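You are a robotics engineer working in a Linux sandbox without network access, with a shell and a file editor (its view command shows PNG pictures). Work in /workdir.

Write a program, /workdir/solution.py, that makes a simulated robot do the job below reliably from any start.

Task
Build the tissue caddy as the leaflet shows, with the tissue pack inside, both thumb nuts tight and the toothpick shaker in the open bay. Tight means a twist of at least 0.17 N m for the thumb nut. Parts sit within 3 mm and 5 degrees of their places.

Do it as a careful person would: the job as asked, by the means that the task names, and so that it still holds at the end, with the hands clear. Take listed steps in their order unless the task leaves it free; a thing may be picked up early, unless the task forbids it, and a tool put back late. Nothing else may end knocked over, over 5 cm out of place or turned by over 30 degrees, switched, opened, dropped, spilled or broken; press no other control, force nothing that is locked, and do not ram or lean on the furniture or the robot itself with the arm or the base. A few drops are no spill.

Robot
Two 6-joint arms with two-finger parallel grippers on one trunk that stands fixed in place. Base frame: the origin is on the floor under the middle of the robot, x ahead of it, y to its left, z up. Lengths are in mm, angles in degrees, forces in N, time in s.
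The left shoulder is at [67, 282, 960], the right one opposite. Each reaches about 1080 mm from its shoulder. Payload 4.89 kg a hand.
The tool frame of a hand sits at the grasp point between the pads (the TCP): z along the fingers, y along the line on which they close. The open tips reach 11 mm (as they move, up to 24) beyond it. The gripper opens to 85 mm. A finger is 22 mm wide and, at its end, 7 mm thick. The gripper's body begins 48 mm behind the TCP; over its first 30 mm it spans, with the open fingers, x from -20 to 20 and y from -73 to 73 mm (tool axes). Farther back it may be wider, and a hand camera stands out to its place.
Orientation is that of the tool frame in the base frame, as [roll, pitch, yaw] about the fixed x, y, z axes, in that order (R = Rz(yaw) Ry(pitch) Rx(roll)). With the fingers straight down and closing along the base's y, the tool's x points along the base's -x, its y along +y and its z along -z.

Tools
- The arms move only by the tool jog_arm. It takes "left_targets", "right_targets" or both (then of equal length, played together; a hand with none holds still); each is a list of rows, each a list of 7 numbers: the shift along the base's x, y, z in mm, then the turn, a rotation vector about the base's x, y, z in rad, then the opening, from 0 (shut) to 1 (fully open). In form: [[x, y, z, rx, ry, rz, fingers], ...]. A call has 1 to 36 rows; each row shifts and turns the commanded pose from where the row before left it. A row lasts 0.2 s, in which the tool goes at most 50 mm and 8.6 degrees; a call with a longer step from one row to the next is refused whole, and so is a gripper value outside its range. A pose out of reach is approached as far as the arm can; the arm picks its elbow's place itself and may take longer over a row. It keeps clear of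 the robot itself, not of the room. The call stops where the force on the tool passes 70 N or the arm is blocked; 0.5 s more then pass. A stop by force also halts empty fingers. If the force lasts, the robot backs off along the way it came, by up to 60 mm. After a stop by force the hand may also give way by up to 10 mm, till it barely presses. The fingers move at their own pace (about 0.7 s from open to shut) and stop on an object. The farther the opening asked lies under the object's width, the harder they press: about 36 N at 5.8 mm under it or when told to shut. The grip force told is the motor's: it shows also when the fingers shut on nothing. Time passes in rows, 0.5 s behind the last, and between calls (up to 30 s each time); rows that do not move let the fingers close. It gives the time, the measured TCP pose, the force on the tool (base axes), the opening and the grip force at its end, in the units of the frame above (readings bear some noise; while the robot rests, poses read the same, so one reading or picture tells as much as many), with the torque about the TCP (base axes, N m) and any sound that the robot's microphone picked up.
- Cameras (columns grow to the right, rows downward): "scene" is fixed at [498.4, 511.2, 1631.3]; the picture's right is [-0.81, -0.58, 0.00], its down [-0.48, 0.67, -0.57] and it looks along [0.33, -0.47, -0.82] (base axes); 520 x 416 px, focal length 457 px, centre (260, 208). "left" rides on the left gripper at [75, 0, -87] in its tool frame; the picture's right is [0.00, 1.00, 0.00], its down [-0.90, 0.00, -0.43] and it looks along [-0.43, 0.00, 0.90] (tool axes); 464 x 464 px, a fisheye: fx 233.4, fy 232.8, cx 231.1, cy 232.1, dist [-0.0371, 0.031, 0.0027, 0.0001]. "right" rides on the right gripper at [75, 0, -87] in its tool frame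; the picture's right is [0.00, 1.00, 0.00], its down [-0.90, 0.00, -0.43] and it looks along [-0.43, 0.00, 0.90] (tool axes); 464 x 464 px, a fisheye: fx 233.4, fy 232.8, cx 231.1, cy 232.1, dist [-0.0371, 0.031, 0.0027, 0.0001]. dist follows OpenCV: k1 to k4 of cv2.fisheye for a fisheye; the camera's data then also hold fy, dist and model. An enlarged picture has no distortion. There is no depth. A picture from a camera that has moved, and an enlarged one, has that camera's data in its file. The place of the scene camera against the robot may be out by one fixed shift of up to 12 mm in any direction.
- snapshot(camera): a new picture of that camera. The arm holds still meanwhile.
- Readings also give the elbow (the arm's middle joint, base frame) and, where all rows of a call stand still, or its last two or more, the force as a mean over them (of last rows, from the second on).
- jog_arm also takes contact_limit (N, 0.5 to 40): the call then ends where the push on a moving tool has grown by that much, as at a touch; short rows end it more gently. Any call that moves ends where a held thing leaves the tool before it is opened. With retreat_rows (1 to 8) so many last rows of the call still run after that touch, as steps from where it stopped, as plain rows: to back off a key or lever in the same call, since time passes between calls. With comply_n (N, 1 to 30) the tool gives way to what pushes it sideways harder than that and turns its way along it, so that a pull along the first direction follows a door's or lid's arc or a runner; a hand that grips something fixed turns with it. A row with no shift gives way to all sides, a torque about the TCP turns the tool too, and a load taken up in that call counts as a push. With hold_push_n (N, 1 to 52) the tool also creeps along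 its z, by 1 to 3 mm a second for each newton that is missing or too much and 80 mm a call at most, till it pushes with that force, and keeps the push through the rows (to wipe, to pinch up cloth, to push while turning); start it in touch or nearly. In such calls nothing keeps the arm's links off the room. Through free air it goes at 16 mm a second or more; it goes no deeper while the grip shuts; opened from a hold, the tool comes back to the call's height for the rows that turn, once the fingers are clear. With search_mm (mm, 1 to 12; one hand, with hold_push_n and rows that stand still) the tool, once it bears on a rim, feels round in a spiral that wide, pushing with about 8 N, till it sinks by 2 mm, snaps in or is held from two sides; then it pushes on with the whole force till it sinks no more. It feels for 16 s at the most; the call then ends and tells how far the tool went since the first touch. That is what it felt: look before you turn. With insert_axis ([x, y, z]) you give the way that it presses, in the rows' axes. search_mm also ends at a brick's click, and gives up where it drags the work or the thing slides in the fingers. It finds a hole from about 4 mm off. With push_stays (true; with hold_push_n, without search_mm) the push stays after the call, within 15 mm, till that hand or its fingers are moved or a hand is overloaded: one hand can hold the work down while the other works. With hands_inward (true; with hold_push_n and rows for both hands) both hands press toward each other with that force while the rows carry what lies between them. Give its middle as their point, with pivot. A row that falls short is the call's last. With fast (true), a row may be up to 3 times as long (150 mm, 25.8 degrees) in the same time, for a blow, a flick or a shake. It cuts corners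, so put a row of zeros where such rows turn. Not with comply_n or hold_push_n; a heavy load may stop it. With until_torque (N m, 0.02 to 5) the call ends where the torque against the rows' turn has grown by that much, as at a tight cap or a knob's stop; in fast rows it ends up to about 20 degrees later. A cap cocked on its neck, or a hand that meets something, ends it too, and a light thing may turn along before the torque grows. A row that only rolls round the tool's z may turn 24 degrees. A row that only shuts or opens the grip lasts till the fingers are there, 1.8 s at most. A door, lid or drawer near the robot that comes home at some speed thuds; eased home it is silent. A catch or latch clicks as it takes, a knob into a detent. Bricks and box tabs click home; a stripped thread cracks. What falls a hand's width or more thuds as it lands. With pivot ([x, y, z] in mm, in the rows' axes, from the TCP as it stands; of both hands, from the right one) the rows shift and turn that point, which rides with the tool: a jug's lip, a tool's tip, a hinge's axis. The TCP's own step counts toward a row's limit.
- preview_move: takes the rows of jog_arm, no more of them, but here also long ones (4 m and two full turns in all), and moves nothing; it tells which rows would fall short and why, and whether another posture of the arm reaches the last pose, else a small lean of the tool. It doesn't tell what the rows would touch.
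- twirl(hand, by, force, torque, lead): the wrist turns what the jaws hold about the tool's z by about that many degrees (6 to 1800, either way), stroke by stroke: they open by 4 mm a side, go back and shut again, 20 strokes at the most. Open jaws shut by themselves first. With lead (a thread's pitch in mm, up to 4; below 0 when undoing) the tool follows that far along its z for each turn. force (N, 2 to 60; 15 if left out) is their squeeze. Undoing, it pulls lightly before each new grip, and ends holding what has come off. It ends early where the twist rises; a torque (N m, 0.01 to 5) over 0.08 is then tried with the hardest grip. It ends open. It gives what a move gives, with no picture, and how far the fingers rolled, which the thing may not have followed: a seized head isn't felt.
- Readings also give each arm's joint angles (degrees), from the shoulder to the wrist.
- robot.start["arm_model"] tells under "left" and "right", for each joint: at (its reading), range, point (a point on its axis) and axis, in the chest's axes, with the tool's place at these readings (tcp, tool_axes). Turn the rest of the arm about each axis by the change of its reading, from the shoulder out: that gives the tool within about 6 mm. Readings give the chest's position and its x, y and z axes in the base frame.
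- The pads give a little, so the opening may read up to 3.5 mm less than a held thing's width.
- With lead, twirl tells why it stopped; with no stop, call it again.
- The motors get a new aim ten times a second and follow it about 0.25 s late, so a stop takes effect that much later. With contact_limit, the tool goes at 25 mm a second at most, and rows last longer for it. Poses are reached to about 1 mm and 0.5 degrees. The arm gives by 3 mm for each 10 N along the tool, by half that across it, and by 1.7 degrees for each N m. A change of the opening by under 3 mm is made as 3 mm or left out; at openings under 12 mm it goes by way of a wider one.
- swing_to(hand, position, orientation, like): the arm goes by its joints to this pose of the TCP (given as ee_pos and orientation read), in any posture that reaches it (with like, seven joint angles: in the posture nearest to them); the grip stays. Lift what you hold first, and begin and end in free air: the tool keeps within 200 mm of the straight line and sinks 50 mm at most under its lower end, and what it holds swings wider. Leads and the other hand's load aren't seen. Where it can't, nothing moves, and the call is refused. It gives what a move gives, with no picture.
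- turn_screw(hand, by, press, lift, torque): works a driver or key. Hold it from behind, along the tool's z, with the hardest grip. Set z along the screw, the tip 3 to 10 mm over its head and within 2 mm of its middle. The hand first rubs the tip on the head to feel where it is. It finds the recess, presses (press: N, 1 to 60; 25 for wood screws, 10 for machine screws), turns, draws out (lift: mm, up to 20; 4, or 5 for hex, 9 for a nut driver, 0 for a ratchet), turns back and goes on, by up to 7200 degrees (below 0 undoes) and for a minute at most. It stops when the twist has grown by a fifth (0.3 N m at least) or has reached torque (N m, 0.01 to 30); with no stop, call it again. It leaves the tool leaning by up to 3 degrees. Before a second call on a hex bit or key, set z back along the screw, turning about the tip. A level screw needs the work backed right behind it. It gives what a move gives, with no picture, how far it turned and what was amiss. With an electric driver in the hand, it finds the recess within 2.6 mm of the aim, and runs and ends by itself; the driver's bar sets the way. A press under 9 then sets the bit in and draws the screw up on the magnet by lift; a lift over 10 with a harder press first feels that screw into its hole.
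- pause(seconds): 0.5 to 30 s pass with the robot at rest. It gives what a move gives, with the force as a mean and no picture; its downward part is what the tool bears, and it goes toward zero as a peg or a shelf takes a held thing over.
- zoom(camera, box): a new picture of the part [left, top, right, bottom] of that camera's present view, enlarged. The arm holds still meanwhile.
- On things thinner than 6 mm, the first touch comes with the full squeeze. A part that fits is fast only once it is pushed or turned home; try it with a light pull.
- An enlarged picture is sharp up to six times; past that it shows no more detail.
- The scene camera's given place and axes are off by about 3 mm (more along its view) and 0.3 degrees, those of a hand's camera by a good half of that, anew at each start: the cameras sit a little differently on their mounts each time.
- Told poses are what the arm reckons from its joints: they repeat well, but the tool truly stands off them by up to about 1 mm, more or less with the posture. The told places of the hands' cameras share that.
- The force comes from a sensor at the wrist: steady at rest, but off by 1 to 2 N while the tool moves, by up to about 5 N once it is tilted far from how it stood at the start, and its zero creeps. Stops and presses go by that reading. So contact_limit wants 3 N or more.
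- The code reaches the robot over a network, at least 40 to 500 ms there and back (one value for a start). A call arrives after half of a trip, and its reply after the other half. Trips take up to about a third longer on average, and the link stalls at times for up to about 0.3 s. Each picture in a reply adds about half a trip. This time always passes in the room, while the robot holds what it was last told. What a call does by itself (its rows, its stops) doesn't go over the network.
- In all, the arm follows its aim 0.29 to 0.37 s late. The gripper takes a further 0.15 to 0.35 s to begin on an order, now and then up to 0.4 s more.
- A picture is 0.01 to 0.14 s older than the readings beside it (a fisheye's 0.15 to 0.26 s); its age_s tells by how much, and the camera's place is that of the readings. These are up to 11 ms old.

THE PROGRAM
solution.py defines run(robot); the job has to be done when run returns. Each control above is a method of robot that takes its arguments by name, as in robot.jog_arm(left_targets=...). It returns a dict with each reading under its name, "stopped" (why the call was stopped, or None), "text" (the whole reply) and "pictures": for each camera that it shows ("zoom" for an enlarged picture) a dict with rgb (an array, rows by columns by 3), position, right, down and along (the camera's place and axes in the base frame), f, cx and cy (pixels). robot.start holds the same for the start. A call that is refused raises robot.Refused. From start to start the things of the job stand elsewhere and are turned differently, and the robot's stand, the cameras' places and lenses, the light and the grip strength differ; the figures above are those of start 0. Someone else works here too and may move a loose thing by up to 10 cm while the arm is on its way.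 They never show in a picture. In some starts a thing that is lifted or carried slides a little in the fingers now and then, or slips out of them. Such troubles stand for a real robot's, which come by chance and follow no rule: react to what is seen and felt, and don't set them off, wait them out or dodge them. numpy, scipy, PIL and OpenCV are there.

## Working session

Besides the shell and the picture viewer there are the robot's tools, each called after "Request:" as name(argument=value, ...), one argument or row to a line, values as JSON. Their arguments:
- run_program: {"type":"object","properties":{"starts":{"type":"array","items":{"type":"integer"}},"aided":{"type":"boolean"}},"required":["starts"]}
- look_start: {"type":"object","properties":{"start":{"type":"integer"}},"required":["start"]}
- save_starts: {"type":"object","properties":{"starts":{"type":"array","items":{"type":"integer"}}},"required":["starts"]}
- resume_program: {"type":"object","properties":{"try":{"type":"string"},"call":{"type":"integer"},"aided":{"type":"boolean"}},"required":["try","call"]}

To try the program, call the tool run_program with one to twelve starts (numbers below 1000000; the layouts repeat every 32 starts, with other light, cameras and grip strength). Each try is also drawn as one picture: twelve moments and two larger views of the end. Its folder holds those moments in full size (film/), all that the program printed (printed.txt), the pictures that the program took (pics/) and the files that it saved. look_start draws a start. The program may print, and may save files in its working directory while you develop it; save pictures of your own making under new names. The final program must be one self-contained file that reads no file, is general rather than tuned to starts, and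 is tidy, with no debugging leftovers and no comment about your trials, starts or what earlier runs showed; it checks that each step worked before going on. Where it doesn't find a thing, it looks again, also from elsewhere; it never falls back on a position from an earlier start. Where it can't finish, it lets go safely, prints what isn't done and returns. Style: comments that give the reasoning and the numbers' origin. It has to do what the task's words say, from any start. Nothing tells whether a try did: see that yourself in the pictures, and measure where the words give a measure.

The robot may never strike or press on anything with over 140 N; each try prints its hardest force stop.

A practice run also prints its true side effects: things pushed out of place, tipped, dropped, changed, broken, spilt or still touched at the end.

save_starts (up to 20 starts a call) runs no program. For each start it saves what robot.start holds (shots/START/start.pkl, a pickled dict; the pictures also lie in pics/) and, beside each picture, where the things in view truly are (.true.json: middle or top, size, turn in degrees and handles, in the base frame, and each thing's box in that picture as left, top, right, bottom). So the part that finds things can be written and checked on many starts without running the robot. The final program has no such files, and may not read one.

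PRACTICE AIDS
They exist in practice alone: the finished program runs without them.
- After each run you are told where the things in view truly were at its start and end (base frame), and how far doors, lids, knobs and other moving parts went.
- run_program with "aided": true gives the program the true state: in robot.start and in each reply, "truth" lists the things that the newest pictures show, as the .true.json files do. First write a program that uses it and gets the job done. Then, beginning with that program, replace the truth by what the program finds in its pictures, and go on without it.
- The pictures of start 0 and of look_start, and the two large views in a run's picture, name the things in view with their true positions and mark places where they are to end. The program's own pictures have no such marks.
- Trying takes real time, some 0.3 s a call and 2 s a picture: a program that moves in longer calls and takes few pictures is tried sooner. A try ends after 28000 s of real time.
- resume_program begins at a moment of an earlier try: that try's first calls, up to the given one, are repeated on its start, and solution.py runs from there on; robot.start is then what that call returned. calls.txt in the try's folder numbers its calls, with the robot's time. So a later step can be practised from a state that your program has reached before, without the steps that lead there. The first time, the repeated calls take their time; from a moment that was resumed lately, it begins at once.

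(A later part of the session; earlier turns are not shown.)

```bash
cd /workdir && cat src/a_geometry.py src/b_parts.py src/d_arm.py
```

```text
"""Builds the tissue caddy that the leaflet shows.

The leaflet's order is: three cross panels into the frame's grooves, the tissue pack, two long and
two short panels, the lid, both thumb nuts, and the shaker into the open bay.

Things are found by colour and measured by fitting their known shapes to the hand cameras' pictures.
The frame is first slid to where both hands reach it. Each part is then measured over its seat by
both hands, lowered till it touches, and looked at once more. After any mishap the hands get clear,
what may have moved or fallen is looked for, and the step is tried again.
"""
import dataclasses
import functools
import math
import re

import cv2
import numpy as np
from scipy.ndimage import gaussian_filter, gaussian_filter1d, map_coordinates
from scipy.optimize import least_squares
from scipy.sparse import csr_matrix
from scipy.sparse.csgraph import dijkstra
from scipy.spatial import ConvexHull
from scipy.spatial.transform import Rotation

# --------------------------------------------------------------------------------------------
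# Poses are 4 x 4 matrices; lengths are in mm and angles in degrees.
# --------------------------------------------------------------------------------------------

X, Y, Z = np.eye(3)
inv = np.linalg.inv


class Trouble(Exception):
    """A step didn't work; the text says which."""


def unit(v):
    return v / np.maximum(np.linalg.norm(v, axis=-1, keepdims=True), 1e-12)


def dots(a, b):
    return (a * b).sum(-1)


def wrap(angle):
    return (angle + 180) % 360 - 180


def shift(x=0.0, y=0.0, z=0.0):
    pose = np.eye(4)
    pose[:3, 3] = x, y, z
    return pose


def turn(vector):
    """The turn about a vector, by its length."""
    pose = np.eye(4)
    pose[:3, :3] = cv2.Rodrigues(np.radians(np.asarray(vector, float)))[0]
    return pose


def place(x, y, z, yaw=0.0):
    return shift(x, y, z) @ turn(Z * yaw)


def nudge(step):
    """The pose of six numbers: a shift and a turn vector."""
    return shift(*step[:3]) @ turn(step[3:])


def steps_of(pose):
    """The six numbers of a pose, as nudge takes them."""
    return np.r_[pose[:3, 3], Rotation.from_matrix(pose[:3, :3]).as_rotvec(degrees=True)]


def carry(pose, points):
    return np.asarray(points, float) @ pose[:3, :3].T + pose[:3, 3]


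def yaw_of(pose):
    return math.degrees(math.atan2(pose[1, 0], pose[0, 0]))


def level_place(pose):
    return np.r_[pose[:2, 3], yaw_of(pose)]


def either_way(pose):
    return [pose, pose @ turn(Z * 180)]


def any_way(pose):
    return [pose @ turn(Z * yaw) for yaw in range(0, 360, 30)]


def heading(yaw):
    return turn(Z * yaw)[:3, 0]


def angle_between(a, b):
    return math.degrees(math.acos(np.clip(unit(a) @ unit(b), -1, 1)))


def aligning(a, b):
    """The least turn that takes one direction to another."""
    return turn(unit(np.cross(a, b)) * angle_between(a, b))


def distance(a, b):
    return float(np.linalg.norm(a[:3, 3] - b[:3, 3]))


DOWN = turn(Y * 180)  # fingers straight down, closing along y, the camera on the -x side


def hand_pose(position, yaw=0.0, lean=(0.0, 0.0, 0.0)):
    """Fingers down, turned by yaw and then leaned by a level turn vector."""
    return shift(*position) @ turn(lean) @ turn(Z * yaw) @ DOWN


def yaw_and_lean(pose):
    """Undoes hand_pose."""
    axis = np.cross(-Z, pose[:3, 2])
    lean = unit(axis) * angle_between(-Z, pose[:3, 2])
    return yaw_of(turn(-lean) @ pose @ DOWN), lean


class Piece:
    """A convex solid: the hull of some corners, swollen by a rounding radius."""

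    def __init__(self, corners, colour=None, radius=0.0):
        self.corners, self.colour, self.radius = np.asarray(corners, float), colour, radius
        self.hull = ConvexHull(self.corners)
        self.planes = np.unique(self.hull.equations.round(5), axis=0) - [0, 0, 0, radius]

    def edge_samples(self, pitch):
        """Points on the edges, each with the edge's direction and its two faces' normals."""
        normals, samples = self.hull.equations[:, :3], []
        for face, others in enumerate(self.hull.neighbors):
            for k, other in enumerate(others):
                if other > face and normals[face] @ normals[other] < 0.9999:
                    a, b = self.corners[np.delete(self.hull.simplices[face], k)]
                    count = max(1, round(np.linalg.norm(b - a) / pitch))
                    samples += [(a + (b - a) * (i + 0.5) / count, unit(b - a),
                                 normals[face], normals[other]) for i in range(count)]
        return np.array(samples)

    def entry(self, origin, rays):
        """At which multiple of each ray the solid begins; inf for rays that miss it."""
        slope = rays @ self.planes[:, :3].T
        slope[np.abs(slope) < 1e-9] = 1e-9
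        at = -(self.planes[:, :3] @ origin + self.planes[:, 3]) / slope
        first = np.where(slope < 0, at, -np.inf).max(-1)
        last = np.where(slope > 0, at, np.inf).min(-1)
        return np.where((first < last) & (last > 0), first, np.inf)

    def gap(self, points):
        """A lower bound on the points' distances from the solid; below 0 inside it."""
        return (points @ self.planes[:, :3].T + self.planes[:, 3]).max(-1)


def block(xs, ys, zs, colour=None, radius=0.0):
    spans = [(min(span) + radius, max(span) - radius) for span in (xs, ys, zs)]
    return Piece([(x, y, z) for x in spans[0] for y in spans[1] for z in spans[2]], colour, radius)


def lathe(profile, colour=None, at=(0.0, 0.0), sides=24):
    """A round solid about an upright axis, from (radius, height) pairs."""
    angles = np.arange(sides) * 2 * np.pi / sides
    return Piece([(at[0] + r * math.cos(a), at[1] + r * math.sin(a), z)
                  for r, z in profile for a in angles], colour)


class Shape:
    """A thing made of convex pieces, with samples on the edges of those that have a colour."""

    def __init__(self, pieces, pitch=4.0):
        self.pieces = pieces
        self.corners = np.concatenate([piece.corners for piece in pieces])
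        self.swell = np.concatenate([[piece.radius] * len(piece.corners) for piece in pieces])
        self.skin = np.concatenate([self.corners] + [piece.edge_samples(9)[:, 0] for piece in pieces])
        self.middle = (self.corners.min(0) + self.corners.max(0)) / 2
        self.size = np.linalg.norm(np.ptp(self.corners, axis=0))
        sampled = {k: piece.edge_samples(pitch) for k, piece in enumerate(pieces) if piece.colour}
        self.colour = pieces[min(sampled)].colour if sampled else None
        if sampled:
            self.edges = np.concatenate(list(sampled.values()))
            self.owners = np.concatenate([[k] * len(edges) for k, edges in sampled.items()])
            self.radii = np.array([pieces[k].radius for k in self.owners])

    def span(self, direction):
        """Where the shape begins and ends along one of its own directions."""
        along = self.corners @ direction
        return np.array([(along - self.swell).min(), (along + self.swell).max()])

    def entries(self, pose, origin, rays):
        origin, rays = carry(inv(pose), origin), rays @ pose[:3, :3]
        return np.array([piece.entry(origin, rays) for piece in self.pieces])

    def gap(self, pose, points):
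        points = carry(inv(pose), points)
        return np.min([piece.gap(points) for piece in self.pieces], axis=0)


def obscured(eye, points, others, colour=None):
    """Which points lie behind one of the others, given as (shape, pose), or before one of this colour."""
    hit = np.zeros(points.shape[:-1], bool)
    for shape, pose in others:
        hit |= shape.entries(pose, eye, points - eye).min(0) < (np.inf if colour and shape.colour == colour else 1)
    return hit


def clearance(shape, pose, others, enough=30.0):
    """The least gap between a shape and the others, given as (shape, pose); enough at the most."""
    points, least = carry(pose, shape.skin), enough
    low, high = points.min(0) - enough, points.max(0) + enough
    for other, at in others:
        theirs = carry(at, other.skin)
        if (theirs.max(0) > low).all() and (theirs.min(0) < high).all():
            least = min(least, other.gap(at, points).min(), shape.gap(pose, theirs).min())
    return least


# --------------------------------------------------------------------------------------------
# The kit and the gripper, as measured in close pictures and by touch. Each shape has its origin
# in the middle of its underside and x along its length.
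# --------------------------------------------------------------------------------------------

TABLE = 740.0
FLOOR, RIM, STUD_TIP = 16.0, 78.0, 95.0  # the frame's base, posts and studs end at these heights
POST_XS, POST_Y = (-105.0, 45.0, 105.0), 40.0
STUDS = ((-105.0, -40.0), (45.0, 40.0))
PANEL_HEIGHT, PANEL_LENGTHS = 61.5, {"cross": 71.0, "long": 141.0, "short": 51.0}
PANEL_SEATS = {"cross": [place(x, 0, FLOOR, 90) for x in POST_XS],
               "long": [place(-30, y, FLOOR) for y in (-POST_Y, POST_Y)],
               "short": [place(75, y, FLOOR) for y in (-POST_Y, POST_Y)]}
PACK_SEAT, LID_SEAT, SHAKER_SEAT = shift(-30, 0, FLOOR), shift(-30, 0, RIM), shift(75, 0, FLOOR)
RACK_FLOOR, RACK_PITCH = 8.0, 32.0
LID_THICKNESS, LID_REST = 8.0, 12.0
PACK_HEIGHT, NUT_HEIGHT, SHAKER_HEIGHT = 50.0, 15.0, 86.0

FRAME = Shape(
    [block((-119, 119), (-54, 54), (2, FLOOR), "walnut", 1.5)]  # it stands on low feet
    + [block((x - 8, x + 8), (y - 8, y + 8), (FLOOR - 1, RIM), "walnut", 0.6)
       for x in POST_XS for y in (-POST_Y, POST_Y)]
    + [lathe([(3, RIM), (3, STUD_TIP - 2), (2.2, STUD_TIP)], None, at, 8) for at in STUDS])
PANELS = {kind: Shape([block((-length / 2, length / 2), (-2.5, 2.5), (0, PANEL_HEIGHT), "pine", 0.6)], 2.5)
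          for kind, length in PANEL_LENGTHS.items()}
RACK_SLOTS = [shift(0, RACK_PITCH * k, RACK_FLOOR) for k in range(-3, 4)]
RACK = Shape([block((-45, 45), (-112, 112), (0, RACK_FLOOR), "rack"), block((-20, 20), (-112, 112), (0, 26), "rack")])
# Whichever panel stands in a slot, it takes up at least as much room as a short one does.
FULL_RACK = Shape(RACK.pieces + [Piece(carry(slot, PANELS["short"].corners), "rack") for slot in RACK_SLOTS])
LID = Shape([block((-83, 83), (14, 50), (0, LID_THICKNESS), "walnut"),
             block((-83, 83), (-50, -14), (0, LID_THICKNESS), "walnut"),
             block((-83, -46), (-50, 50), (0, LID_THICKNESS), "walnut"),
             block((46, 83), (-50, 50), (0, LID_THICKNESS), "walnut")])
CLOSED_FRAME = Shape(FRAME.pieces + [Piece(carry(LID_SEAT, piece.corners), "walnut") for piece in LID.pieces])
PACK = Shape([block((-61, 61), (-28, 28), (0, PACK_HEIGHT), "blue", 4.0)])
# A nut is a disc on a boss. Its side mirrors its surroundings; only the top is sure to be plain brass.
DISC_PROFILE, BOSS_PROFILE = [(10.4, 3.9), (11.3, 4.8), (11.3, 13)], [(5.8, 0), (6.5, 0.7), (6.5, 4.5)]
TOP_PROFILE = [(11.5, 13), (11.5, 14), (10.3, NUT_HEIGHT)]
NUT = Shape([lathe(TOP_PROFILE, "brass", sides=40), lathe(DISC_PROFILE, sides=16), lathe(BOSS_PROFILE, sides=12)])
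NUT_BODY = Shape([lathe(DISC_PROFILE[:2] + TOP_PROFILE[1:], "dull brass"),
                  lathe(BOSS_PROFILE, "dull brass", sides=16)])
# Between the pads the top's chamfer mirrors them, and the flat face is all that shows.
NUT_FACE = Shape([lathe([(10.3, 14.5), (10.3, NUT_HEIGHT)], "brass", sides=40), lathe([(9, 5), (9, 14)], sides=12)])
CAP_PROFILE = [(20, 68), (20, 83), (17, SHAKER_HEIGHT)]
SHAKER = Shape([lathe([(16, 0), (19, 3), (19, 68)], "green"), lathe(CAP_PROFILE)], 3.0)
SHAKER_CAP = Shape([lathe(CAP_PROFILE, "white")], 3.0)  # all that shows of it in the dark bay
LID_STAND = Shape([block((side * 42, side * 65), (-29, 29), (0, LID_REST)) for side in (-1, 1)])
STUD = Shape([lathe([(3, 0), (3, 7), (2.2, 9)], "brass", sides=16)], 1.5)  # the part above the lid
# An A3 sheet that leans back by 26 degrees, from the middle of its foot, with the room behind it.
LEAFLET = Shape([Piece([(x, y, z) for y in (-215, 215) for x, z in ((-8, 0), (122, 270), (200, 0))])])

SLIDE = 22.0  # a thing gripped 25 mm deep can slide down the pads this far and still be held
CAMERA_ON_HAND = shift(75, 0, -87) @ turn(Y * -25.5) @ turn(Z * 90)  # right, down, along


def tip_reach(width):
    """How far the fingertips lie beyond the TCP: 11 mm open and 24 mm shut, on an arc between."""
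    return 24.2 - 13.2 * (max(width - 8, 0) / 77) ** 2


def gripper(width, camera=True):
    """The hand in its tool frame, a little oversize."""
    return gripper_shape(round(width), camera)


@functools.cache
def gripper_shape(width, camera):
    tip, half = tip_reach(width), width / 2
    pieces = [block((-51, 51), (-51, 51), (-300, -75)), block((-22, 22), (-40, 40), (-75, -48))]
    for side in (-1, 1):  # a pad, and the links behind it
        pieces.append(block((-11, 11), (side * half, side * (half + 7.5)), (tip - 38, tip)))
        pieces.append(Piece([(sx * x, side * y, z) for sx in (-1, 1) for x, y, z in (
            (9, half + 7, tip - 16), (9, half + 13, tip - 20), (14, half + 20, tip - 42),
            (20, half + 3, tip - 44), (14, half + 33, tip - 58), (14, 70, -78), (20, 5, -78))]))
    return Shape(pieces + [block((38, 100), (-24, 24), (-135, -78))] * camera)


# --------------------------------------------------------------------------------------------
# An arm with its gripper and camera
# --------------------------------------------------------------------------------------------

class Arm:
    """Moves one hand along straight lines, and knows what it can reach."""

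    ROW_SHIFT, ROW_TURN, ROWS = 48.0, 8.4, 36  # just inside what jog_arm takes
    WRIST_RANGE = 168.0  # the last joint ends at 175 degrees

    def __init__(self, link, name):
        self.link, self.name = link, name
        self.side = 1 if name == "left" else -1
        self.opening, self.grasp = self.width, None
        self.mount, self.white = np.eye(4), None
        self.least_y = -np.inf  # of the forearm's end, once it is known where the wall is
        # The arm's lengths, from its model: the shoulder, elbow and first wrist axes are parallel.
        model = link.state["arm_model"][name]
        points, across = np.array(model["point"]), np.array(model["axis"][1])
        flat = points - np.outer(points @ across, across)
        self.base = points[0] + link.state["chest position"]
        self.offset = (points[6] - points[0]) @ across
        self.span = np.linalg.norm(flat[3] - flat[1]) + np.linalg.norm(flat[4] - flat[3])
        self.wrist = np.linalg.norm(np.cross(flat[6] - flat[4], model["axis"][6]))
        self.hand = (np.array(model["tcp"]) - points[5]) @ np.array(model["tool_axes"])[:, 2]

    @property
    def pose(self):
        pose = shift(*self.link.state[self.name + "_ee_pos"])
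        angles = self.link.state[self.name + "_orientation"]
        pose[:3, :3] = Rotation.from_euler("xyz", angles, degrees=True).as_matrix()
        return pose

    @property
    def width(self):
        return self.link.state[self.name + "_gripper_width"]

    @property
    def force(self):
        return np.array(self.link.state[self.name + "_contact_force"])

    def wrist_place(self, pose):
        """For a tool pose: the first wrist joint from the base, the wrist's link and the arm's bearing."""
        centre = pose[:3, 3] - self.hand * pose[:3, 2] - self.base
        radius = max(math.hypot(*centre[:2]), abs(self.offset) + 1)
        bearing = math.degrees(math.atan2(centre[1], centre[0]) - math.asin(self.offset / radius))
        across = heading(bearing + 90)
        link = unit(np.cross(pose[:3, 2], across))
        return centre - self.wrist * link - self.offset * across, link, bearing

    def posture(self, pose):
        """For a tool pose: the reach to spare, the last joint's angle and the arm's bearing."""
        joint, link, bearing = self.wrist_place(pose)
        roll = math.degrees(math.atan2(link @ pose[:3, 1], -link @ pose[:3, 0]))
        return self.span - np.linalg.norm(joint), roll, bearing

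    def reaches(self, pose, spare=8.0):
        reach, roll, _ = self.posture(pose)
        _, y, z = self.base + self.wrist_place(pose)[0]
        # The wrist's housing is 55 mm in radius, and has to pass over things 95 mm high.
        return reach >= spare and abs(roll) <= self.WRIST_RANGE and z > TABLE + 150 and y > self.least_y - 1

    def upright_reach(self, height):
        """How far from its base's axis the hand gets with the fingers straight down."""
        return 900 + self.posture(hand_pose((self.base[0] + 900, self.base[1], height)))[0]

    def outward(self, point):
        return unit((np.asarray(point) - self.base) * [1, 1, 0])

    def drawn_in(self, pose, spare=8.0):
        """The pose, drawn toward the shoulder and away from the wall as far as it takes to be in reach."""
        for _ in range(8):
            lack = max(0, spare - self.posture(pose)[0])
            beyond = max(0, self.least_y - self.base[1] - self.wrist_place(pose)[0][1])
            if lack + beyond < 0.2:
                break
            pose = shift(*(beyond * Y - lack * self.outward(pose[:3, 3]))) @ pose
        return pose

    def between(self, start, end, speed, turn_speed, eased=True):
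        """Poses for the rows of a straight move that turns the way the wrist allows."""
        ends = []
        for pose in (start, end):
            yaw, lean = yaw_and_lean(pose)
            _, roll, bearing = self.posture(pose)
            ends.append(np.r_[pose[:3, 3], bearing - roll + wrap(yaw - bearing + roll), lean])
        change = ends[1] - ends[0]
        count = max(1, math.ceil(np.linalg.norm(change[:3]) / speed),
                    math.ceil((abs(change[3]) + np.linalg.norm(change[4:])) / turn_speed))
        shares = np.arange(1, count + 1) / count
        if eased and count > 2:  # half-length first and last rows keep a held thing from being jerked
            shares = np.r_[(np.arange(count) + 0.5) / count, 1]
        rows = [ends[0] + change * share for share in shares]
        return [self.drawn_in(hand_pose(row[:3], row[3], row[4:]), 2.0) for row in rows]

    def move(self, *goals, speed=42.0, rest=0, **options):
        """Goes through the goals in straight lines, at speed mm a row; gives why it stopped."""
        poses = [self.pose]
        for k, goal in enumerate(goals):
            poses += poses[-1:] * (k > 0)  # the arm lags, and would cut the corner without a halt
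            poses += self.between(poses[-1], goal, speed, self.ROW_TURN * 0.95)
        return self.follow(poses, rest, **options)

    def glide(self, goals, speed=10.0):
        """Goes slowly through goals that lie along one smooth way."""
        poses = [self.pose]
        for goal in goals:
            poses += self.between(poses[-1], goal, speed, speed / 3, eased=False)
        return self.follow(poses, 1)

    def follow(self, poses, rest, **options):
        rows = []
        for before, after in zip(poses, poses[1:]):
            step = np.r_[after[:3, 3] - before[:3, 3], steps_of(after @ inv(before))[3:]]
            parts = math.ceil(max(np.linalg.norm(step[:3]) / self.ROW_SHIFT,
                                  np.linalg.norm(step[3:]) / self.ROW_TURN, 1))
            rows += [np.r_[step[:3], np.radians(step[3:])] / parts] * parts
        return self.jog(rows + [np.zeros(6)] * rest, **options)

    def jog(self, rows, **options):
        rows = [[*map(float, row), min(1.0, max(0.0, self.opening / 85))] for row in rows]
        for first in range(0, len(rows), self.ROWS):
            reply = self.link.call("jog_arm", **{self.name + "_targets": rows[first:first + self.ROWS]}, **options)
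            if reply["stopped"]:
                return reply["stopped"]
        return None

    def settle(self, goal, limits, tip):
        """Brings a point of the tool to where the goal has it, closer than a plain move does.

        The arm takes no step under 1 mm or 0.5 degrees along any of the tool's axes, so a small
        error can't be corrected directly. A short trip out and back leaves a new small error on
        that axis alone, and such trips are made till all six are within their limits."""
        trips = np.zeros(6)
        for _ in range(16):
            error = steps_of(shift(*-tip) @ inv(goal) @ self.pose @ shift(*tip))
            wrong = np.abs(error) > limits
            if not wrong.any():
                return
            trips += wrong
            out = wrong * np.array([4.0, 4.0, -4.0, 2.5, 2.5, 2.5])
            back = -out - wrong * error / np.maximum(trips, 1) ** 0.7  # averages the scatter out
            axes = self.pose[:3, :3]
            rows = [np.r_[axes @ step[:3], axes @ np.radians(step[3:])] for step in (out, 0 * out, back)]
            self.expect(self.jog(rows + [np.zeros(6)]))

    def expect(self, stopped):
        if stopped:
            raise Trouble(f"the {self.name} arm was stopped: {stopped}")

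    def holds(self):
        # The pads give, so the opening may read up to 3.5 mm under the thing's width. The pack bulges.
        return max(self.grasp.width - 4.5, 1.5) < self.width < 1.05 * self.grasp.width + 2

    def solid(self):
        return gripper(self.width), self.pose

    def set_opening(self, opening):
        self.opening = opening
        self.jog([np.zeros(6)] * 2)
        return self.width

    def photograph(self, points, others=(), margin=8):
        """An enlarged picture from the hand's camera that takes in the points."""
        local = carry(inv(self.pose @ CAMERA_ON_HAND), points)
        lens = self.link.state["lenses"][self.name]
        angles = np.arctan2(np.linalg.norm(local[:, :2], axis=1), local[:, 2])
        pixels = unit(local[:, :2]) * angles[:, None] * lens["f"] + [lens["cx"], lens["cy"]]
        # Beyond 0.8 rad from the axis an undistorted picture is stretched too much to be of use.
        low, high = (np.clip(edge, 45, 419) for edge in (pixels.min(0) - margin, pixels.max(0) + margin))
        half = max(55.0, *(high - low) / 2)  # finer pixels would only show the shapes' own errors
        middle = np.clip((low + high) / 2, 45 + half, 419 - half)
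        box = [int(round(value)) for value in (*(middle - half), *(middle + half))]
        data = self.link.call("zoom", camera=self.name, box=box)["pictures"]["zoom"]
        hand = (gripper(self.width, camera=False), self.pose)
        if self.white is None:
            self.white = table_white(data)
        return Picture(data, self.white, self.mount, [hand, *others])


def view_pose(target, azimuth, elevation, span):
    """The tool pose that puts the camera span mm from a target, on the given side and steepness.

    The target lies 15 degrees off the tool's z, where the fingers don't hide it."""
    eye = target + span * (math.cos(math.radians(elevation)) * heading(azimuth)
                           + math.sin(math.radians(elevation)) * Z)
    pose = hand_pose((0, 0, 0), azimuth + 180, heading(azimuth + 90) * (75 - elevation))
    return shift(*(eye - carry(pose, CAMERA_ON_HAND[:3, 3]))) @ pose


class Link:
    """The robot, with its latest readings."""

    def __init__(self, robot):
        self.robot, self.state = robot, dict(robot.start)
        self.state["lenses"] = robot.start["pictures"]

    def call(self, name, **arguments):
        try:
            reply = getattr(self.robot, name)(**arguments)
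        except self.robot.Refused as refusal:
            raise Trouble(f"{name} was refused: {refusal}") from refusal
        self.state.update(reply)
        return reply
```

```bash
cd /workdir && cat src/e_bench.py
```

```text
# --------------------------------------------------------------------------------------------
# The things on the table, and keeping track of them
# --------------------------------------------------------------------------------------------

ONE_WAY, HALF_TURN, FULL_TURN = range(1), range(0, 180, 6), range(0, 360, 6)


def over_table(shape, pose):
    return pose[2, 3] + shape.span(pose[2, :3])[0] - TABLE


def on_table(pose):
    return place(*pose[:2, 3], TABLE, yaw_of(pose))


def laid(shape, pose, up, spot):
    """The pose, turned till the shape's direction up is upright and moved to a spot on the table."""
    pose = aligning(pose[:3, :3] @ up, Z) @ pose
    return shift(*(spot[:2] - carry(pose, shape.middle)[:2]), -over_table(shape, pose)) @ pose


@dataclasses.dataclass(eq=False)
class Thing:
    """A thing, how it is handled, and where it is: free, or on a carrier (a hand or a thing)."""

    name: str
    shape: Shape
    yaws: range = ONE_WAY  # the turns that a search tries; just one for a round thing
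    levels: tuple = (0,)  # how high over the table its underside may rest
    falls: tuple = ()  # the turn vectors that lay it down, in the ways that it can lie
    grips: list = ()  # where the fingertips may end, each with the hand's yaw
    width: float = 0.0  # between the pads
    opening: float = 0.0  # of the jaws that come for it
    release: float = 0.0  # the opening that lets it go in the caddy, where room is short
    play: tuple = (10, 1, 10, 0.02, 10, 0.02)  # in the pads it can slide and swing, but only in their plane
    limits: tuple = (1, 1, 2, 1, 1, 1)  # how exactly it is lined up: a third of its clearance or so
    short_of: float = 0.0  # how far above its seat it is let go
    slack: float = 3.0  # how far from its seat it may seem to be: more if its outline is vague
    top: Shape = None  # what shows of it in its seat, where that isn't its shape
    body: Shape = None  # what shows of it when it may have fallen, likewise
    carrier: object = None
    local: np.ndarray = None  # its pose on the carrier; None till it is found
    origin: np.ndarray = None  # where it was last picked up
    seat: np.ndarray = None  # where on the frame it is bound for
    watched_from: tuple = ()  # the hand poses from which it was measured over that seat
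    misses: int = 0  # how often it has been tried beside that measure

    @property
    def pose(self):
        return self.local if self.carrier is None else self.carrier.pose @ self.local

    @property
    def middle(self):
        return carry(self.pose, self.shape.middle)

    @property
    def round(self):
        return self.yaws == ONE_WAY

    @property
    def up(self):
        """Which of its own directions points up, in the rest that is nearest to its pose."""
        up = self.pose[2, :3]
        if self.round and abs(up[2]) < 0.9:
            return up
        axis = np.abs(up).argmax()
        return np.eye(3)[axis] * np.sign(up[axis])

    @property
    def fallen(self):
        return self.up[2] < 1

    def points(self):
        return carry(self.pose, self.shape.corners)

    def rests(self, level, fallen=True):
        """Its poses at rest over x = y = 0, each with the turns about the vertical to try."""
        ways = [(np.zeros(3), self.yaws)]
        ways += [(fall, ONE_WAY if self.round and 180 in fall else FULL_TURN) for fall in self.falls if fallen]
        return [(shift(z=level) @ laid(self.shape, turn(fall), turn(fall)[2, :3], np.zeros(2)), yaws)
                for fall, yaws in ways]

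    def lookalikes(self):
        """The poses at rest that distant pictures can't tell from its present one."""
        shape, poses = self.body or self.shape, []
        height = over_table(shape, self.pose)
        if not self.round:  # the pack's section is nearly square
            rolled = [self.pose @ shift(*shape.middle) @ turn(X * roll) @ shift(*-shape.middle)
                      for roll in range(0, 360, 90)]
            return [shift(z=height - over_table(shape, pose)) @ pose for pose in rolled]
        coloured = (shape.edges[:, 0].min(0) + shape.edges[:, 0].max(0)) / 2  # this much has been found
        for rest, yaws in self.rests(min(self.levels, key=lambda level: abs(level - height))):
            for yaw in range(0, 360, 360 if yaws == ONE_WAY else 45):
                pose = turn(Z * (math.degrees(math.atan2(*self.pose[1::-1, 2])) + yaw)) @ rest
                poses.append(shift(*(carry(self.pose, coloured) - carry(pose, coloured))[:2]) @ pose)
        return poses

    def put_at(self, pose, carrier=None):
        self.carrier, self.local = carrier, pose if carrier is None else inv(carrier.pose) @ pose

    def seen_at(self, pose):
        """Takes over a fitted pose, less the small errors in height and tilt of a thing at rest."""
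        self.put_at(pose, self.carrier)
        if self.carrier is None and angle_between(pose[2, :3], self.up) < 2:
            for level in self.levels:
                if abs(over_table(self.shape, pose) - level) < 3:
                    self.local = shift(z=level) @ laid(self.shape, pose, self.up, self.middle)


def both_ways(point):
    """A grip with the camera on either side."""
    return [(point, 0), (point, 180)]


def all_ways(height):
    return [((0, 0, height), yaw) for yaw in range(0, 360, 15)]


def new_panel(kind):
    """A panel that is gripped by its faces, at the middle of its top edge."""
    # Neighbours in the rack stand 27 mm apart, which leaves room for jaws opened to 19 mm. Beside
    # the pack there is no room for a finger to open, so a long panel is let go with the tips 5 mm
    # above the pack and slides the last 14 mm alone. The grooves leave 0.7 mm across and 1.3 mm along.
    depth, short_of = (20, 14) if kind == "long" else (25, 0)
    yaw_limit = min(0.28, math.degrees(0.36 / PANEL_LENGTHS[kind]))
    return Thing(f"{kind} panel", PANELS[kind], HALF_TURN, falls=(X * 90,),
                 grips=both_ways((0, 0, PANEL_HEIGHT - depth)), width=5, opening=19, release=14,
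                 play=(10, 0.3, 10, 0.02, 10, 0.1), limits=(0.3, 0.18, 1, 0.22, 0.3, yaw_limit), short_of=short_of)


class Bench:
    """The two arms and what they know of the table."""

    def __init__(self, robot):
        self.link = Link(robot)
        self.arms = [Arm(self.link, "left"), Arm(self.link, "right")]
        posts = [((x, y, RIM - 26), yaw) for x in POST_XS for y in (-POST_Y, POST_Y) for yaw in range(0, 360, 90)]
        self.frame = Thing("frame", FRAME, FULL_TURN, (2,), grips=posts, width=16, opening=36)
        self.rack = Thing("rack", FULL_RACK, range(-90, 90, 6))
        # The lid is wider than the jaws open: one finger goes into its slot. Only on its stand is
        # there room for the fingertips to reach past it.
        strips = [grip for y in (32, -32) for z in (-8, 1.6) for grip in both_ways((0, y, z))]
        self.lid = Thing("lid", LID, HALF_TURN, (LID_REST, 0), grips=strips, width=36, opening=52, release=46,
                         play=(10, 1, 4, 1, 6, 0.3), limits=(0.4, 0.4, 1, 0.4, 0.4, 0.25), slack=5)
        self.pack = Thing("tissue pack", PACK, HALF_TURN, falls=(X * 90, Y * 90), grips=both_ways((0, 0, 22)),
                          width=56, opening=74, release=66, limits=(0.6, 0.6, 1, 0.6, 0.6, 1), slack=6)
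        self.shaker = Thing("shaker", SHAKER, falls=(Y * 89,), grips=all_ways(56) + all_ways(70), width=40,
                            opening=56, release=47, limits=(0.5, 0.5, 1, 0.4, 0.4, 5), slack=6, top=SHAKER_CAP)
        # A nut may land on the table, the frame's base, the pack or the lid.
        self.nuts = [Thing("thumb nut", NUT, levels=(0, FLOOR, FLOOR + PACK_HEIGHT, RIM + LID_THICKNESS),
                           falls=(Y * 44, Y * 84, Y * 180), grips=all_ways(2), width=23, opening=38, release=33,
                           limits=(0.3, 0.3, 1, 0.4, 0.4, 5), body=NUT_BODY) for _ in STUDS]
        self.leaflet, self.stand = Thing("leaflet", LEAFLET), Thing("lid's stand", LID_STAND)
        self.panels = []
        self.edge, self.ends = None, None  # the x of the table's front, and the y of its right and left ends
        self.doubted = set()  # the things to look for after a mishap

    def things(self):
        return [self.frame, self.rack, self.lid, self.pack, self.shaker, *self.nuts,
                *self.panels, self.leaflet, self.stand]

    def solids(self, *skipped):
        return [(thing.shape, thing.pose) for thing in self.things()
                if thing.local is not None and thing not in skipped]

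    def carried(self, carrier):
        return [thing for thing in self.things() if thing.carrier is carrier]

    def other(self, arm):
        return self.arms[arm is self.arms[0]]

    def nearer_arm(self, point):
        return max(self.arms, key=lambda arm: arm.side * point[1])

    def viewer(self, point):
        """The empty hand that is best placed to look at a point, with the other out of its way."""
        arm = self.nearer_arm(point)
        arm = self.other(arm) if self.carried(arm) else arm
        self.park(self.other(arm))
        return arm

    def photograph(self, arm, points, margin=8):
        return arm.photograph(points, [self.other(arm).solid()], margin)

    def travel(self, arm, goal, rest=1):
        """Goes to a pose by way of a height at which hand and load clear every thing."""
        start, loads = arm.pose, self.carried(arm)
        below = np.concatenate([gripper(arm.width).corners] + [
            carry(shift(z=SLIDE) @ load.local, load.shape.corners) for load in loads])
        hang = max(-(below @ pose[2, :3]).min() for pose in (start, goal))
        tops = [carry(pose, shape.corners)[:, 2].max() for shape, pose in self.solids(self.leaflet, *loads)
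                if over_table(shape, pose) < 60]
        height = max([TABLE + FLOOR + SHAKER_HEIGHT] + tops) + (5 if loads else 12) + hang
        vias = [shift(z=height - pose[2, 3]) @ pose for pose in (start, goal) if pose[2, 3] < height - 1]
        # A thing that can roll would go a long way if it fell at speed.
        arm.expect(arm.move(*vias, goal, speed=24 if any(load.round for load in loads) else 42, rest=rest))

    def park(self, arm):
        """Out of the other arm's way: short of the table, unless there is a load that could drop."""
        goal = hand_pose((self.edge + 110, arm.side * 420, 980) if self.carried(arm) else (520, arm.side * 400, 1000))
        if distance(arm.pose, goal) > 5:
            self.travel(arm, goal, rest=0)

    def view(self, arm, pose, points):
        """A picture of some points from an empty hand, taken as near to a pose as it gets."""
        if arm.pose[2, 3] > TABLE + 170:  # lower down, opening fingers could touch something
            arm.opening = 85
        self.travel(arm, arm.drawn_in(pose), rest=2)
        return self.photograph(arm, points)

    def overview(self, attempt):
        """A picture of each half of the table; later attempts look from other places."""
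        x, y, lean = ((755, 210, 7), (690, 110, 18), (800, 330, 5), (800, 110, 0))[attempt]
        return [self.view(self.viewer((x, side * y)), hand_pose((x, side * y, 1110), 0, -Y * lean),
                          [(i, side * j, TABLE) for i in (570, 1060) for j in (-90, 510)]) for side in (1, -1)]

    def look_around(self, point, reach):
        """Pictures from two sides of all that lies within some reach of a point on the table."""
        arm, point = self.viewer(point), np.r_[point[:2], TABLE + 30]
        corners = [point + (i, j, 0) for i in (-reach, reach) for j in (-reach, reach)]
        bearing = arm.posture(hand_pose(point))[2]
        return [self.view(arm, view_pose(point, bearing + 180 + side, 62, 200 + reach / 2), corners)
                for side in (-55, 55)]

    def search(self, thing, pictures, fallen=True):
        """Looks for a thing at rest, away from where the others are known to be."""
        contents, shape = self.carried(thing), fallen and thing.body or thing.shape
        others = self.solids(thing, self.stand, *contents)
        if contents:
            shape = Shape(shape.pieces + [Piece(carry(part.local, piece.corners)) for part in contents
                                          for piece in part.shape.pieces])
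        rests = [rest for level in thing.levels[:None if fallen else 1] for rest in thing.rests(level, fallen)]
        for fit in locate(shape, rests, pictures, others, ((self.edge + 4, 1120), self.ends + [6, -6])):
            gap = clearance(thing.shape, fit.pose, others)
            if gap > -6 and (gap < 3 or over_table(thing.shape, fit.pose) < thing.levels[0] + 4):  # it can't float
                thing.carrier = None
                thing.seen_at(fit.pose)
                return True
        return False

    def survey(self):
        """Finds the table's edges and every thing on it."""
        for attempt in range(4):
            pictures = self.overview(attempt)
            if not attempt:
                self.edge, self.ends = table_edges(pictures)
                # A wall stands 110 mm beyond the right end, and the forearm is 60 mm in radius.
                self.arms[1].least_y = self.ends[0] - 20
            for thing in (self.frame, self.lid, self.rack, self.leaflet, self.pack, self.shaker, *self.nuts):
                if thing is self.leaflet:  # its drawings of the small parts must not be taken for them
                    thing.put_at(find_leaflet(pictures, self.solids(thing)))
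                elif thing.local is None:
                    self.search(thing, pictures, fallen=False)
            if self.lid.local is not None:
                self.stand.put_at(self.lid.pose @ shift(z=-LID_REST))
            missing = [thing.name for thing in self.things() if thing.local is None and thing is not self.leaflet]
            if not missing:
                return
        raise Trouble("not found: " + ", ".join(missing))

    def read_rack(self):
        """Finds which panel stands in which slot."""
        arm = self.viewer(self.rack.middle)
        azimuth = 180 + (yaw_of(self.rack.pose) + 90) % 180 - 90
        pictures = [self.view(arm, view_pose(carry(self.rack.pose, (0, y, 40)), azimuth, 72, 270),
                              carry(self.rack.pose, FULL_RACK.corners * [1.7, 1, 1])) for y in (-55, 55)]
        kinds, slots, fit = sort_panels(self.rack.pose, pictures)
        if fit.share < 0.7:  # a panel of the wrong kind leaves its ends without edges
            self.doubted.add(self.rack)
            raise Trouble("the panels in the rack can't be made out")
        self.rack.put_at(on_table(fit.pose))  # two views from above tell heights poorly
        self.rack.shape, self.panels = RACK, [new_panel(kind) for kind in kinds]
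        for panel, slot in zip(self.panels, slots):
            panel.put_at(self.rack.pose @ slot, self.rack)

    def calibrate(self):
        """Finds each camera's true seat on its hand from four views of the frame."""
        for arm in self.arms[::-1]:
            self.park(self.other(arm))
            middle = carry(self.frame.pose, (0, 0, 30))
            bearing = arm.posture(hand_pose(middle))[2]
            pictures = [self.view(arm, view_pose(middle, bearing + 180 + side, 70, span), self.frame.points())
                        for side, span in ((-90, 210), (0, 210), (0, 380), (90, 210))]
            # From afar the frame looks much the same from either end; here its middle posts tell.
            guess = best_fit(FRAME, either_way(self.frame.pose), ON_TABLE, pictures, self.solids(self.frame), (14, 5))
            fit = Fit(FRAME, on_table(guess.pose), (30, 30, 0.3, 0.1, 0.1, 30))
            error = (2, 2, 3, 0.2, 0.2, 0.2)  # the told seat is out by about this much
            mount = fit_outlines([fit], pictures, self.solids(self.frame), shaky=pictures, shake=error)
            if fit.share < 0.7:
                raise Trouble("the frame can't be measured")
            arm.mount = arm.mount @ mount
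            self.frame.seen_at(fit.pose)

    def look_at(self, thing, arm, shape=None, loose=ON_TABLE, widths=(24, 12, 5, 2)):
        """Fits a resting thing to one close picture; gives False if it isn't where it was."""
        picture = self.photograph(arm, thing.points(), margin=14)
        shape = shape or (thing.fallen and thing.body) or thing.shape
        fit = best_fit(shape, [thing.pose], loose, [picture], self.solids(thing), widths)
        if fit.share < 0.45 or fit.count < 10:
            return False
        if thing.round and abs(thing.up[2]) == 1:  # it has no turn of its own
            fit.pose[:3, :3] = thing.pose[:3, :3]
        thing.seen_at(fit.pose)
        return True

    def recognise(self, thing, pictures):
        """Tries where a thing was last, where it was taken from and where it was bound for."""
        guesses = [(thing.body or thing.shape, pose) for pose in (thing.pose, thing.origin) if pose is not None]
        if thing.seat is not None:
            guesses.append((thing.top or thing.shape, self.frame.pose @ thing.seat))
        fits, may_tilt = [], thing not in (self.frame, self.rack)
        # A free pose always fits a little better, so a thing counts as level unless that is plainly wrong.
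        for loose, trust in [(ON_TABLE, 1.0)] + [(ANY_WAY, 0.6)] * may_tilt:
            for shape, guess in guesses:
                fit = best_fit(shape, [guess], loose, pictures, self.solids(thing), (14, 7, 3, 2))
                if fit.share > 0.5 and fit.count >= 20:
                    fits.append((fit.count * fit.share * trust, fit))
        if not fits:
            return False
        fit = max(fits, key=lambda pair: pair[0])[1]
        if distance(fit.pose, thing.pose) > 8:
            thing.carrier = None
        thing.seen_at(fit.pose)
        if may_tilt and clearance(thing.shape, thing.pose, self.solids(thing)) > 4:  # nothing props it up
            rest = laid(thing.shape, thing.pose, thing.up, thing.middle)
            fit = best_fit(fit.shape, [rest], ON_TABLE, pictures, self.solids(thing), (14, 7, 3, 2))
            thing.seen_at(fit.pose)
        return fit.share > 0.5

    def hidden_share(self, thing, pose, *more):
        """How much of a thing can't be made out from the camera of a hand at this pose."""
        eye, points = carry(pose, CAMERA_ON_HAND[:3, 3]), carry(thing.pose, thing.shape.skin)
        return obscured(eye, points, self.solids(thing) + list(more), thing.shape.colour).mean()

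    def close_views(self, thing):
        """Three close pictures of a thing, from sides as far apart as reach and sight allow."""
        arm, options, pictures = self.viewer(thing.middle), [], []
        for azimuth in range(0, 360, 30):
            for elevation in (55, 75):
                pose = arm.drawn_in(view_pose(thing.middle, azimuth, elevation, 290))
                if arm.reaches(pose, 2) and clearance(gripper(85), pose, self.solids()) > 20:
                    cost = 2 * self.hidden_share(thing, pose) + elevation / 100
                    options.append((cost, unit(carry(pose, CAMERA_ON_HAND[:3, 3]) - thing.middle), pose))
        for _ in range(3 if options else 0):
            _, side, pose = min(options, key=lambda option: option[0])
            options = [(cost + 3 * max(0, side @ other - 0.5), other, at) for cost, other, at in options]
            pictures.append(self.view(arm, pose, thing.points()))
        return pictures

    def examine(self, thing):
        """Tells from close pictures how a round thing or the pack has come to rest."""
        shape, pictures = thing.body or thing.shape, self.close_views(thing)
        fits = [best_fit(shape, [guess], ON_TABLE, pictures, self.solids(thing), (20, 10, 5, 3))
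                for guess in thing.lookalikes()]
        fits = [fit for fit in fits if fit.share > 0.35 and right_way_round(shape, fit.pose, pictures)]
        if fits:
            thing.seen_at(max(fits, key=lambda fit: fit.count * fit.share).pose)
        return bool(fits)

    def find_again(self, thing):
        """Looks for a thing that may have been moved or have fallen: nearby, then everywhere."""
        reach = 110 + thing.shape.size / 2  # somebody may move a thing by up to 100 mm
        plain = not (thing.round or thing is self.pack)
        for attempt in range(5):
            pictures = self.overview(attempt - 1) if attempt else self.look_around(thing.middle, reach)
            for find in (self.search,) if attempt else (self.recognise, self.search):
                if find(thing, pictures) and (plain or self.near_seat(thing) or self.examine(thing)):
                    return
        raise Trouble(f"the {thing.name} is lost")

    def near_seat(self, thing):
        """Within 10 mm, a nut is on its stud and the shaker or pack in its bay: there is no room beside them."""
        return thing.seat is not None and distance(thing.pose, self.frame.pose @ thing.seat) < 10
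```

```bash
cd /workdir && sed -n 1,260p src/f_handling.py
```

```text
# --------------------------------------------------------------------------------------------
# Picking things up, setting them down and sliding the frame
# --------------------------------------------------------------------------------------------

LEANS = (0, -10, 10, -20, 20, -30, 30, -38, 38)  # a leaning hand reaches farther than an upright one
DROP = 3.0  # a thing that is tipped over is let go this high over its new rest


@dataclasses.dataclass(eq=False)
class Grasp:
    """A way to hold a thing."""

    pose: np.ndarray  # the tool's, on the thing
    width: float  # between the pads
    opening: float  # of the jaws that come for it
    cost: float


def leaning(point, yaw, lean, width):
    """A hand with its fingertips at a point, leaned about the closing line with the pads no lower for it."""
    raised = np.add(point, Z * 11 * abs(math.sin(math.radians(lean))))
    return hand_pose(raised, yaw) @ turn(Y * lean) @ shift(z=-tip_reach(width))


def usual_grasps(thing, leans=LEANS):
    """Grasps from over a thing's top; best are an upright hand and a deep grip."""
    return [Grasp(leaning(point, yaw, lean, thing.width), thing.width, thing.opening, abs(lean) + point[2] / 2)
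            for point, yaw in thing.grips for lean in leans]


def pinches(thing, ups, closing, leans):
    """Grasps across a fallen thing that keep the pads' corners off the table, with either of ups up."""
    width, grasps = np.ptp(thing.shape.span(closing)), []
    askew = thing.round and abs(closing[2]) > 0.1  # a round thing is held best across its axis
    for lean in leans * int(width < 75):
        approach = -carry(turn(closing * lean), ups[0])
        # The tips go a little past the middle, but 50 mm deep at the most: there the fingers' links close in.
        depth = min(8, thing.shape.span(approach)[0] - thing.shape.middle @ approach + 50)
        tips = thing.shape.middle + depth * approach + Z * 2 * (thing.shape is NUT)
        # So that even a nut is held well enough, it may drop the last 3 mm into its new rest.
        for up, gap in zip(ups, (1.6, 1.6 - DROP)):
            corner = tips @ up - 11 * np.linalg.norm(np.cross(approach, up))
            tips = tips + up * max(0, thing.shape.span(up)[0] + gap - corner)
        for across in (closing, -closing):
            pose = shift(*(tips - tip_reach(width) * approach))
            pose[:3, :3] = np.column_stack([np.cross(across, approach), across, approach])
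            grasps.append(Grasp(pose, width, min(width + 16, 85), abs(lean) + 45 * askew))
    return grasps


def level_directions(thing):
    """The directions that are level in a fallen thing's rest and that the jaws may close along."""
    if thing.round:
        across = X if thing.up[2] == -1 else unit(np.cross(thing.up, Z))
        return [carry(turn(thing.up * yaw), across) for yaw in range(0, 360, 30)]
    return [axis for axis in (X, Y, Z) if not axis @ thing.up]


def carrying_grasps(thing):
    """Grasps to move a thing just as it lies."""
    if thing.fallen:
        grasps = [grasp for closing in level_directions(thing)[:6]
                  for grasp in pinches(thing, [thing.up], closing, LEANS)]
    else:
        grasps = usual_grasps(thing)
    # With the pads a little to one side, the hand also gets at a nut that lies against something.
    return grasps + [Grasp(grasp.pose @ shift(x=side), grasp.width, grasp.opening, grasp.cost + 40)
                     for grasp in grasps for side in (-5, 5) if thing.shape is NUT]


def next_ups(thing):
    """The ways up that lead a fallen thing toward upright, each by a quarter turn at the most."""
    if thing.up[2] > -0.9 and np.ptp(thing.shape.span(unit(np.cross(thing.up, Z)))) < 75:
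        return [Z]
    return level_directions(thing) if thing.round else [X, -X]


def passing_grasps(panel):
    """Grasps by the edges of a flat panel that leave the middle of its top edge to the other hand."""
    ways = [(X, Z * -17)] + [(Z, X * x) for x in (52, -52) if abs(x) < panel.shape.span(X)[1]]
    return [dataclasses.replace(grasp, pose=shift(*aside) @ grasp.pose) for closing, aside in ways
            for grasp in pinches(panel, [panel.up], closing, (0,)) if grasp.pose[:3, 0] @ aside > 0]


def squared(thing, arm):
    """A gripped thing's pose once the pads have turned its sides flat against them."""
    closing, pivot = arm.pose[:3, 1], carry(arm.pose, Z * 14)
    side = closing @ thing.pose[:3, :3] * [1, 1, 0] if thing.round else arm.grasp.pose[:3, 1]
    if np.linalg.norm(side) < 0.95:  # a round thing that is held by its ends has no such sides
        return thing.pose
    side = thing.pose[:3, :3] @ side
    return shift(*pivot) @ aligning(side, closing) @ shift(*-pivot) @ thing.pose


def laid_at(thing, spot):
    """Poses for a thing on a spot: turned much as it is now, or any way if it has fallen."""
    yaws = range(0, 360, 30) if thing.fallen and thing.up[2] > -1 else (0, -30, 30)
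    return [laid(thing.shape, turn(Z * yaw) @ thing.pose, thing.up, spot) for yaw in yaws]


def footprint(points):
    """Points round the outline of a thing's shadow on the table, 12 mm apart at the most."""
    ring = cv2.approxPolyDP(cv2.convexHull(np.float32(points[:, :2])), 1.0, True)[:, 0]
    return np.concatenate([np.linspace(a, b, math.ceil(np.linalg.norm(b - a) / 12), endpoint=False)
                           for a, b in zip(ring, np.roll(ring, 1, 0))])


def cheapest_ways(tolls, home):
    """The cost from one cell of a grid to each other, and a function that gives the cells on the way."""
    cells, links = np.arange(tolls.size).reshape(tolls.shape), []
    for step in np.ndindex(3, 3, 3):
        here = cells[1:-1, 1:-1, 1:-1].ravel()
        there = np.roll(cells, np.subtract(step, 1), (0, 1, 2))[1:-1, 1:-1, 1:-1].ravel()
        free = np.isfinite(tolls.flat[there]) & (here != there)
        links.append((tolls.flat[there[free]] * math.dist(step, (1, 1, 1)), here[free], there[free]))
    prices, heres, theres = map(np.concatenate, zip(*links))
    costs, before = dijkstra(csr_matrix((prices, (heres, theres)), (tolls.size,) * 2), indices=home,
                             return_predecessors=True)

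    def way_to(cell):
        return [cell] if cell == home else way_to(before[cell]) + [cell]

    return costs.reshape(tolls.shape), way_to


class Handler(Bench):
    """Moves things about."""

    def room_for_hand(self, pose, opening, *skipped):
        """The hand's gap to the things; below 0 also where it comes within 1.5 mm of the table."""
        hand = gripper(opening)
        if over_table(hand, pose) < 1.5 or over_table(hand, pose @ shift(z=-15)) < 10:
            return -1.0
        return clearance(hand, pose, self.solids(*skipped))

    def choose_grasp(self, thing, grasps, goals, release=None, ignored=None, start=None, arms=None):
        """The best (arm, grasp, goal) that works where the thing is and at one of its goals, or None.

        A goal is a list of the poses that the thing passes through."""
        start, options = thing.pose if start is None else start, []
        for arm in arms or self.arms:
            for grasp in grasps:
                here = start @ grasp.pose
                if not (arm.reaches(here, 12) and arm.reaches(shift(z=70) @ here)):
                    continue
                for goal in goals:
                    poses = [pose @ grasp.pose for pose in goal]
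                    if arm.reaches(poses[-1]) and all(arm.reaches(shift(z=70) @ pose) for pose in poses):
                        rolls = [arm.posture(pose)[1] for pose in [here] + poses]
                        if np.abs(np.diff(rolls[1:])).max(initial=0) < 90:
                            # An easy wrist and the nearer arm are better.
                            cost = grasp.cost + np.abs(rolls).max() / 15 - arm.side * here[1, 3] / 25
                            options.append((cost, arm, grasp, goal))
        best, least = None, np.inf
        for cost, arm, grasp, goal in sorted(options, key=lambda option: option[0]):
            if cost >= least:
                break
            stages = [(start, grasp.opening), (goal[-1], release or grasp.opening)]
            stages += [(pose, grasp.width) for pose in goal[:-1:2]]
            room, contents = 30, self.carried(thing)
            if thing is self.frame:
                own = [(thing.shape, np.eye(4))] + [(part.shape, part.local) for part in contents]
                room = 4 + clearance(gripper(grasp.opening), grasp.pose, own)
            for pose, opening in stages:
                if room > 1:
                    room = min(room, self.room_for_hand(pose @ grasp.pose, opening, thing, ignored, *contents))
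            cost += 3 * max(0, 10 - room)
            if room > 1 and cost < least:
                best, least = (arm, grasp, goal), cost
        return best

    def grip(self, thing, choose):
        """Closes a hand on a thing where choose() says; gives (arm, goal), or None without a grasp."""
        for attempt in range(4):
            choice = choose()
            if not choice:
                return None
            arm, grasp, goal = choice
            self.doubted.add(thing)
            self.park(self.other(arm))
            before, arm.grasp, arm.opening = thing.pose, grasp, grasp.opening
            self.travel(arm, before @ grasp.pose @ shift(z=-100))
            if not self.look_at(thing, arm) and self.hidden_share(thing, arm.pose) < 0.6:
                self.doubted.add(thing.carrier)
                raise Trouble(f"the {thing.name} isn't where it was")
            if distance(before, thing.pose) > 10 or angle_between(before[:3, 0], thing.pose[:3, 0]) > 6:
                continue
            pose = thing.pose @ grasp.pose
            arm.expect(arm.move(pose @ shift(z=-45), rest=1))
            if not arm.move(pose, speed=5, contact_limit=5):
                arm.set_opening(grasp.width - 7)  # which gives the full squeeze
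                # The jaws have centred it, and somebody may have moved it as they came. A hand that only
                # moves it about needn't look: from a steep lean it wouldn't make a nut's face out anyway.
                face = NUT_FACE if thing in self.nuts else None
                rough = thing.fallen or face and angle_between(pose[:3, 2], -Z) > 25
                if arm.holds() and (rough or self.look_at(thing, arm, face, ON_LEVEL) or attempt > 1):
                    if distance(thing.pose @ grasp.pose, arm.pose) < 6:
                        thing.origin, thing.seat = thing.pose, None
                        thing.put_at(thing.pose if thing is self.frame else squared(thing, arm), arm)
                        return arm, goal
            arm.set_opening(grasp.opening)
            arm.move(arm.pose @ shift(z=-100))
        raise Trouble(f"the {thing.name} can't be gripped")

    def lift(self, arm):
        """Slowly and straight up, so that the thing takes nothing along."""
        arm.expect(arm.move(shift(z=24) @ arm.pose, speed=8))

    def release(self, arm, thing, opening, carrier=None):
        thing.put_at(thing.pose, carrier)
        arm.set_opening(opening)
        arm.expect(arm.move(shift(z=30) @ arm.pose, speed=15))

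    def lower(self, arm, depth, limit=4, pace=3):
        """Goes straight down till something is touched; gives how far the tool went."""
        height, count = arm.pose[2, 3], math.ceil(depth / pace)
        arm.jog([np.r_[0, 0, -depth / count, 0, 0, 0]] * count, contact_limit=limit)
        if self.carried(arm) and not arm.holds():
            raise Trouble(f"the {arm.name} hand lost what it held")
        return height - arm.pose[2, 3]

    def free_spots(self, thing, keep_clear=()):
        """Places on the table where a thing has room around it and both hands can't miss it."""
        solids = self.solids(thing) + list(keep_clear)
        others = np.concatenate([carry(pose, shape.skin)[:, :2] for shape, pose in solids])
        radius, spots = np.linalg.norm((thing.points() - thing.middle)[:, :2], axis=1).max(), []
        across = np.clip(self.ends + [radius + 60, -radius - 25], -480, 480)  # a hand can't lean toward the wall
        for spot in table_grid((self.edge + radius + 25, 860), across, TABLE, 20).reshape(-1, 3):
            room = np.linalg.norm(others - spot[:2], axis=1).min() - radius
            inside = any(shape.gap(pose, spot + Z * 14) < 0 for shape, pose in solids)
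            if room > 25 and not inside and max(arm.posture(hand_pose(spot + Z * 100))[0] for arm in self.arms) > 40:
                spots.append((np.linalg.norm(spot[:2] - thing.pose[:2, 3]) + 8 * max(0, 60 - room), spot))
        return [spot for _, spot in sorted(spots, key=lambda pair: pair[0])]

    def set_down(self, arm, thing, goal):
        """Lowers a held thing that is near its goal onto the table, and sees where it has come to rest."""
        arm.expect(arm.move(shift(z=SLIDE + 4) @ goal @ inv(thing.local), speed=20))
        self.lower(arm, SLIDE + 7)
        self.release(arm, thing, arm.grasp.opening)
        thing.put_at(goal)
        arm.expect(arm.move(arm.drawn_in(arm.pose @ shift(z=-60))))
        self.find_again(thing)

    def carry_to(self, arm, thing, goal):
        """Takes a held thing to its goal: straight where the way is free, else over the other things."""
        self.park(self.other(arm))
        end = shift(z=SLIDE + 4) @ goal @ inv(thing.local)
        if not all(clearance(thing.shape, pose @ thing.local, self.solids(thing)) > 12
                   and self.room_for_hand(pose, arm.width, thing) > 12 for pose in arm.between(arm.pose, end, 15, 8)):
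            self.travel(arm, end)
        self.set_down(arm, thing, goal)

    def put_away(self, arm, thing):
        """Frees a hand: what it holds goes to the nearest free place that it can get to."""
        for spot in self.free_spots(thing):
            for goal in laid_at(thing, spot):
                pose = shift(z=DROP) @ goal @ inv(thing.local)
                if (arm.reaches(pose) and arm.reaches(shift(z=70) @ pose)
                        and self.room_for_hand(pose, arm.grasp.opening, thing) > 5):
                    return self.carry_to(arm, thing, goal)
```

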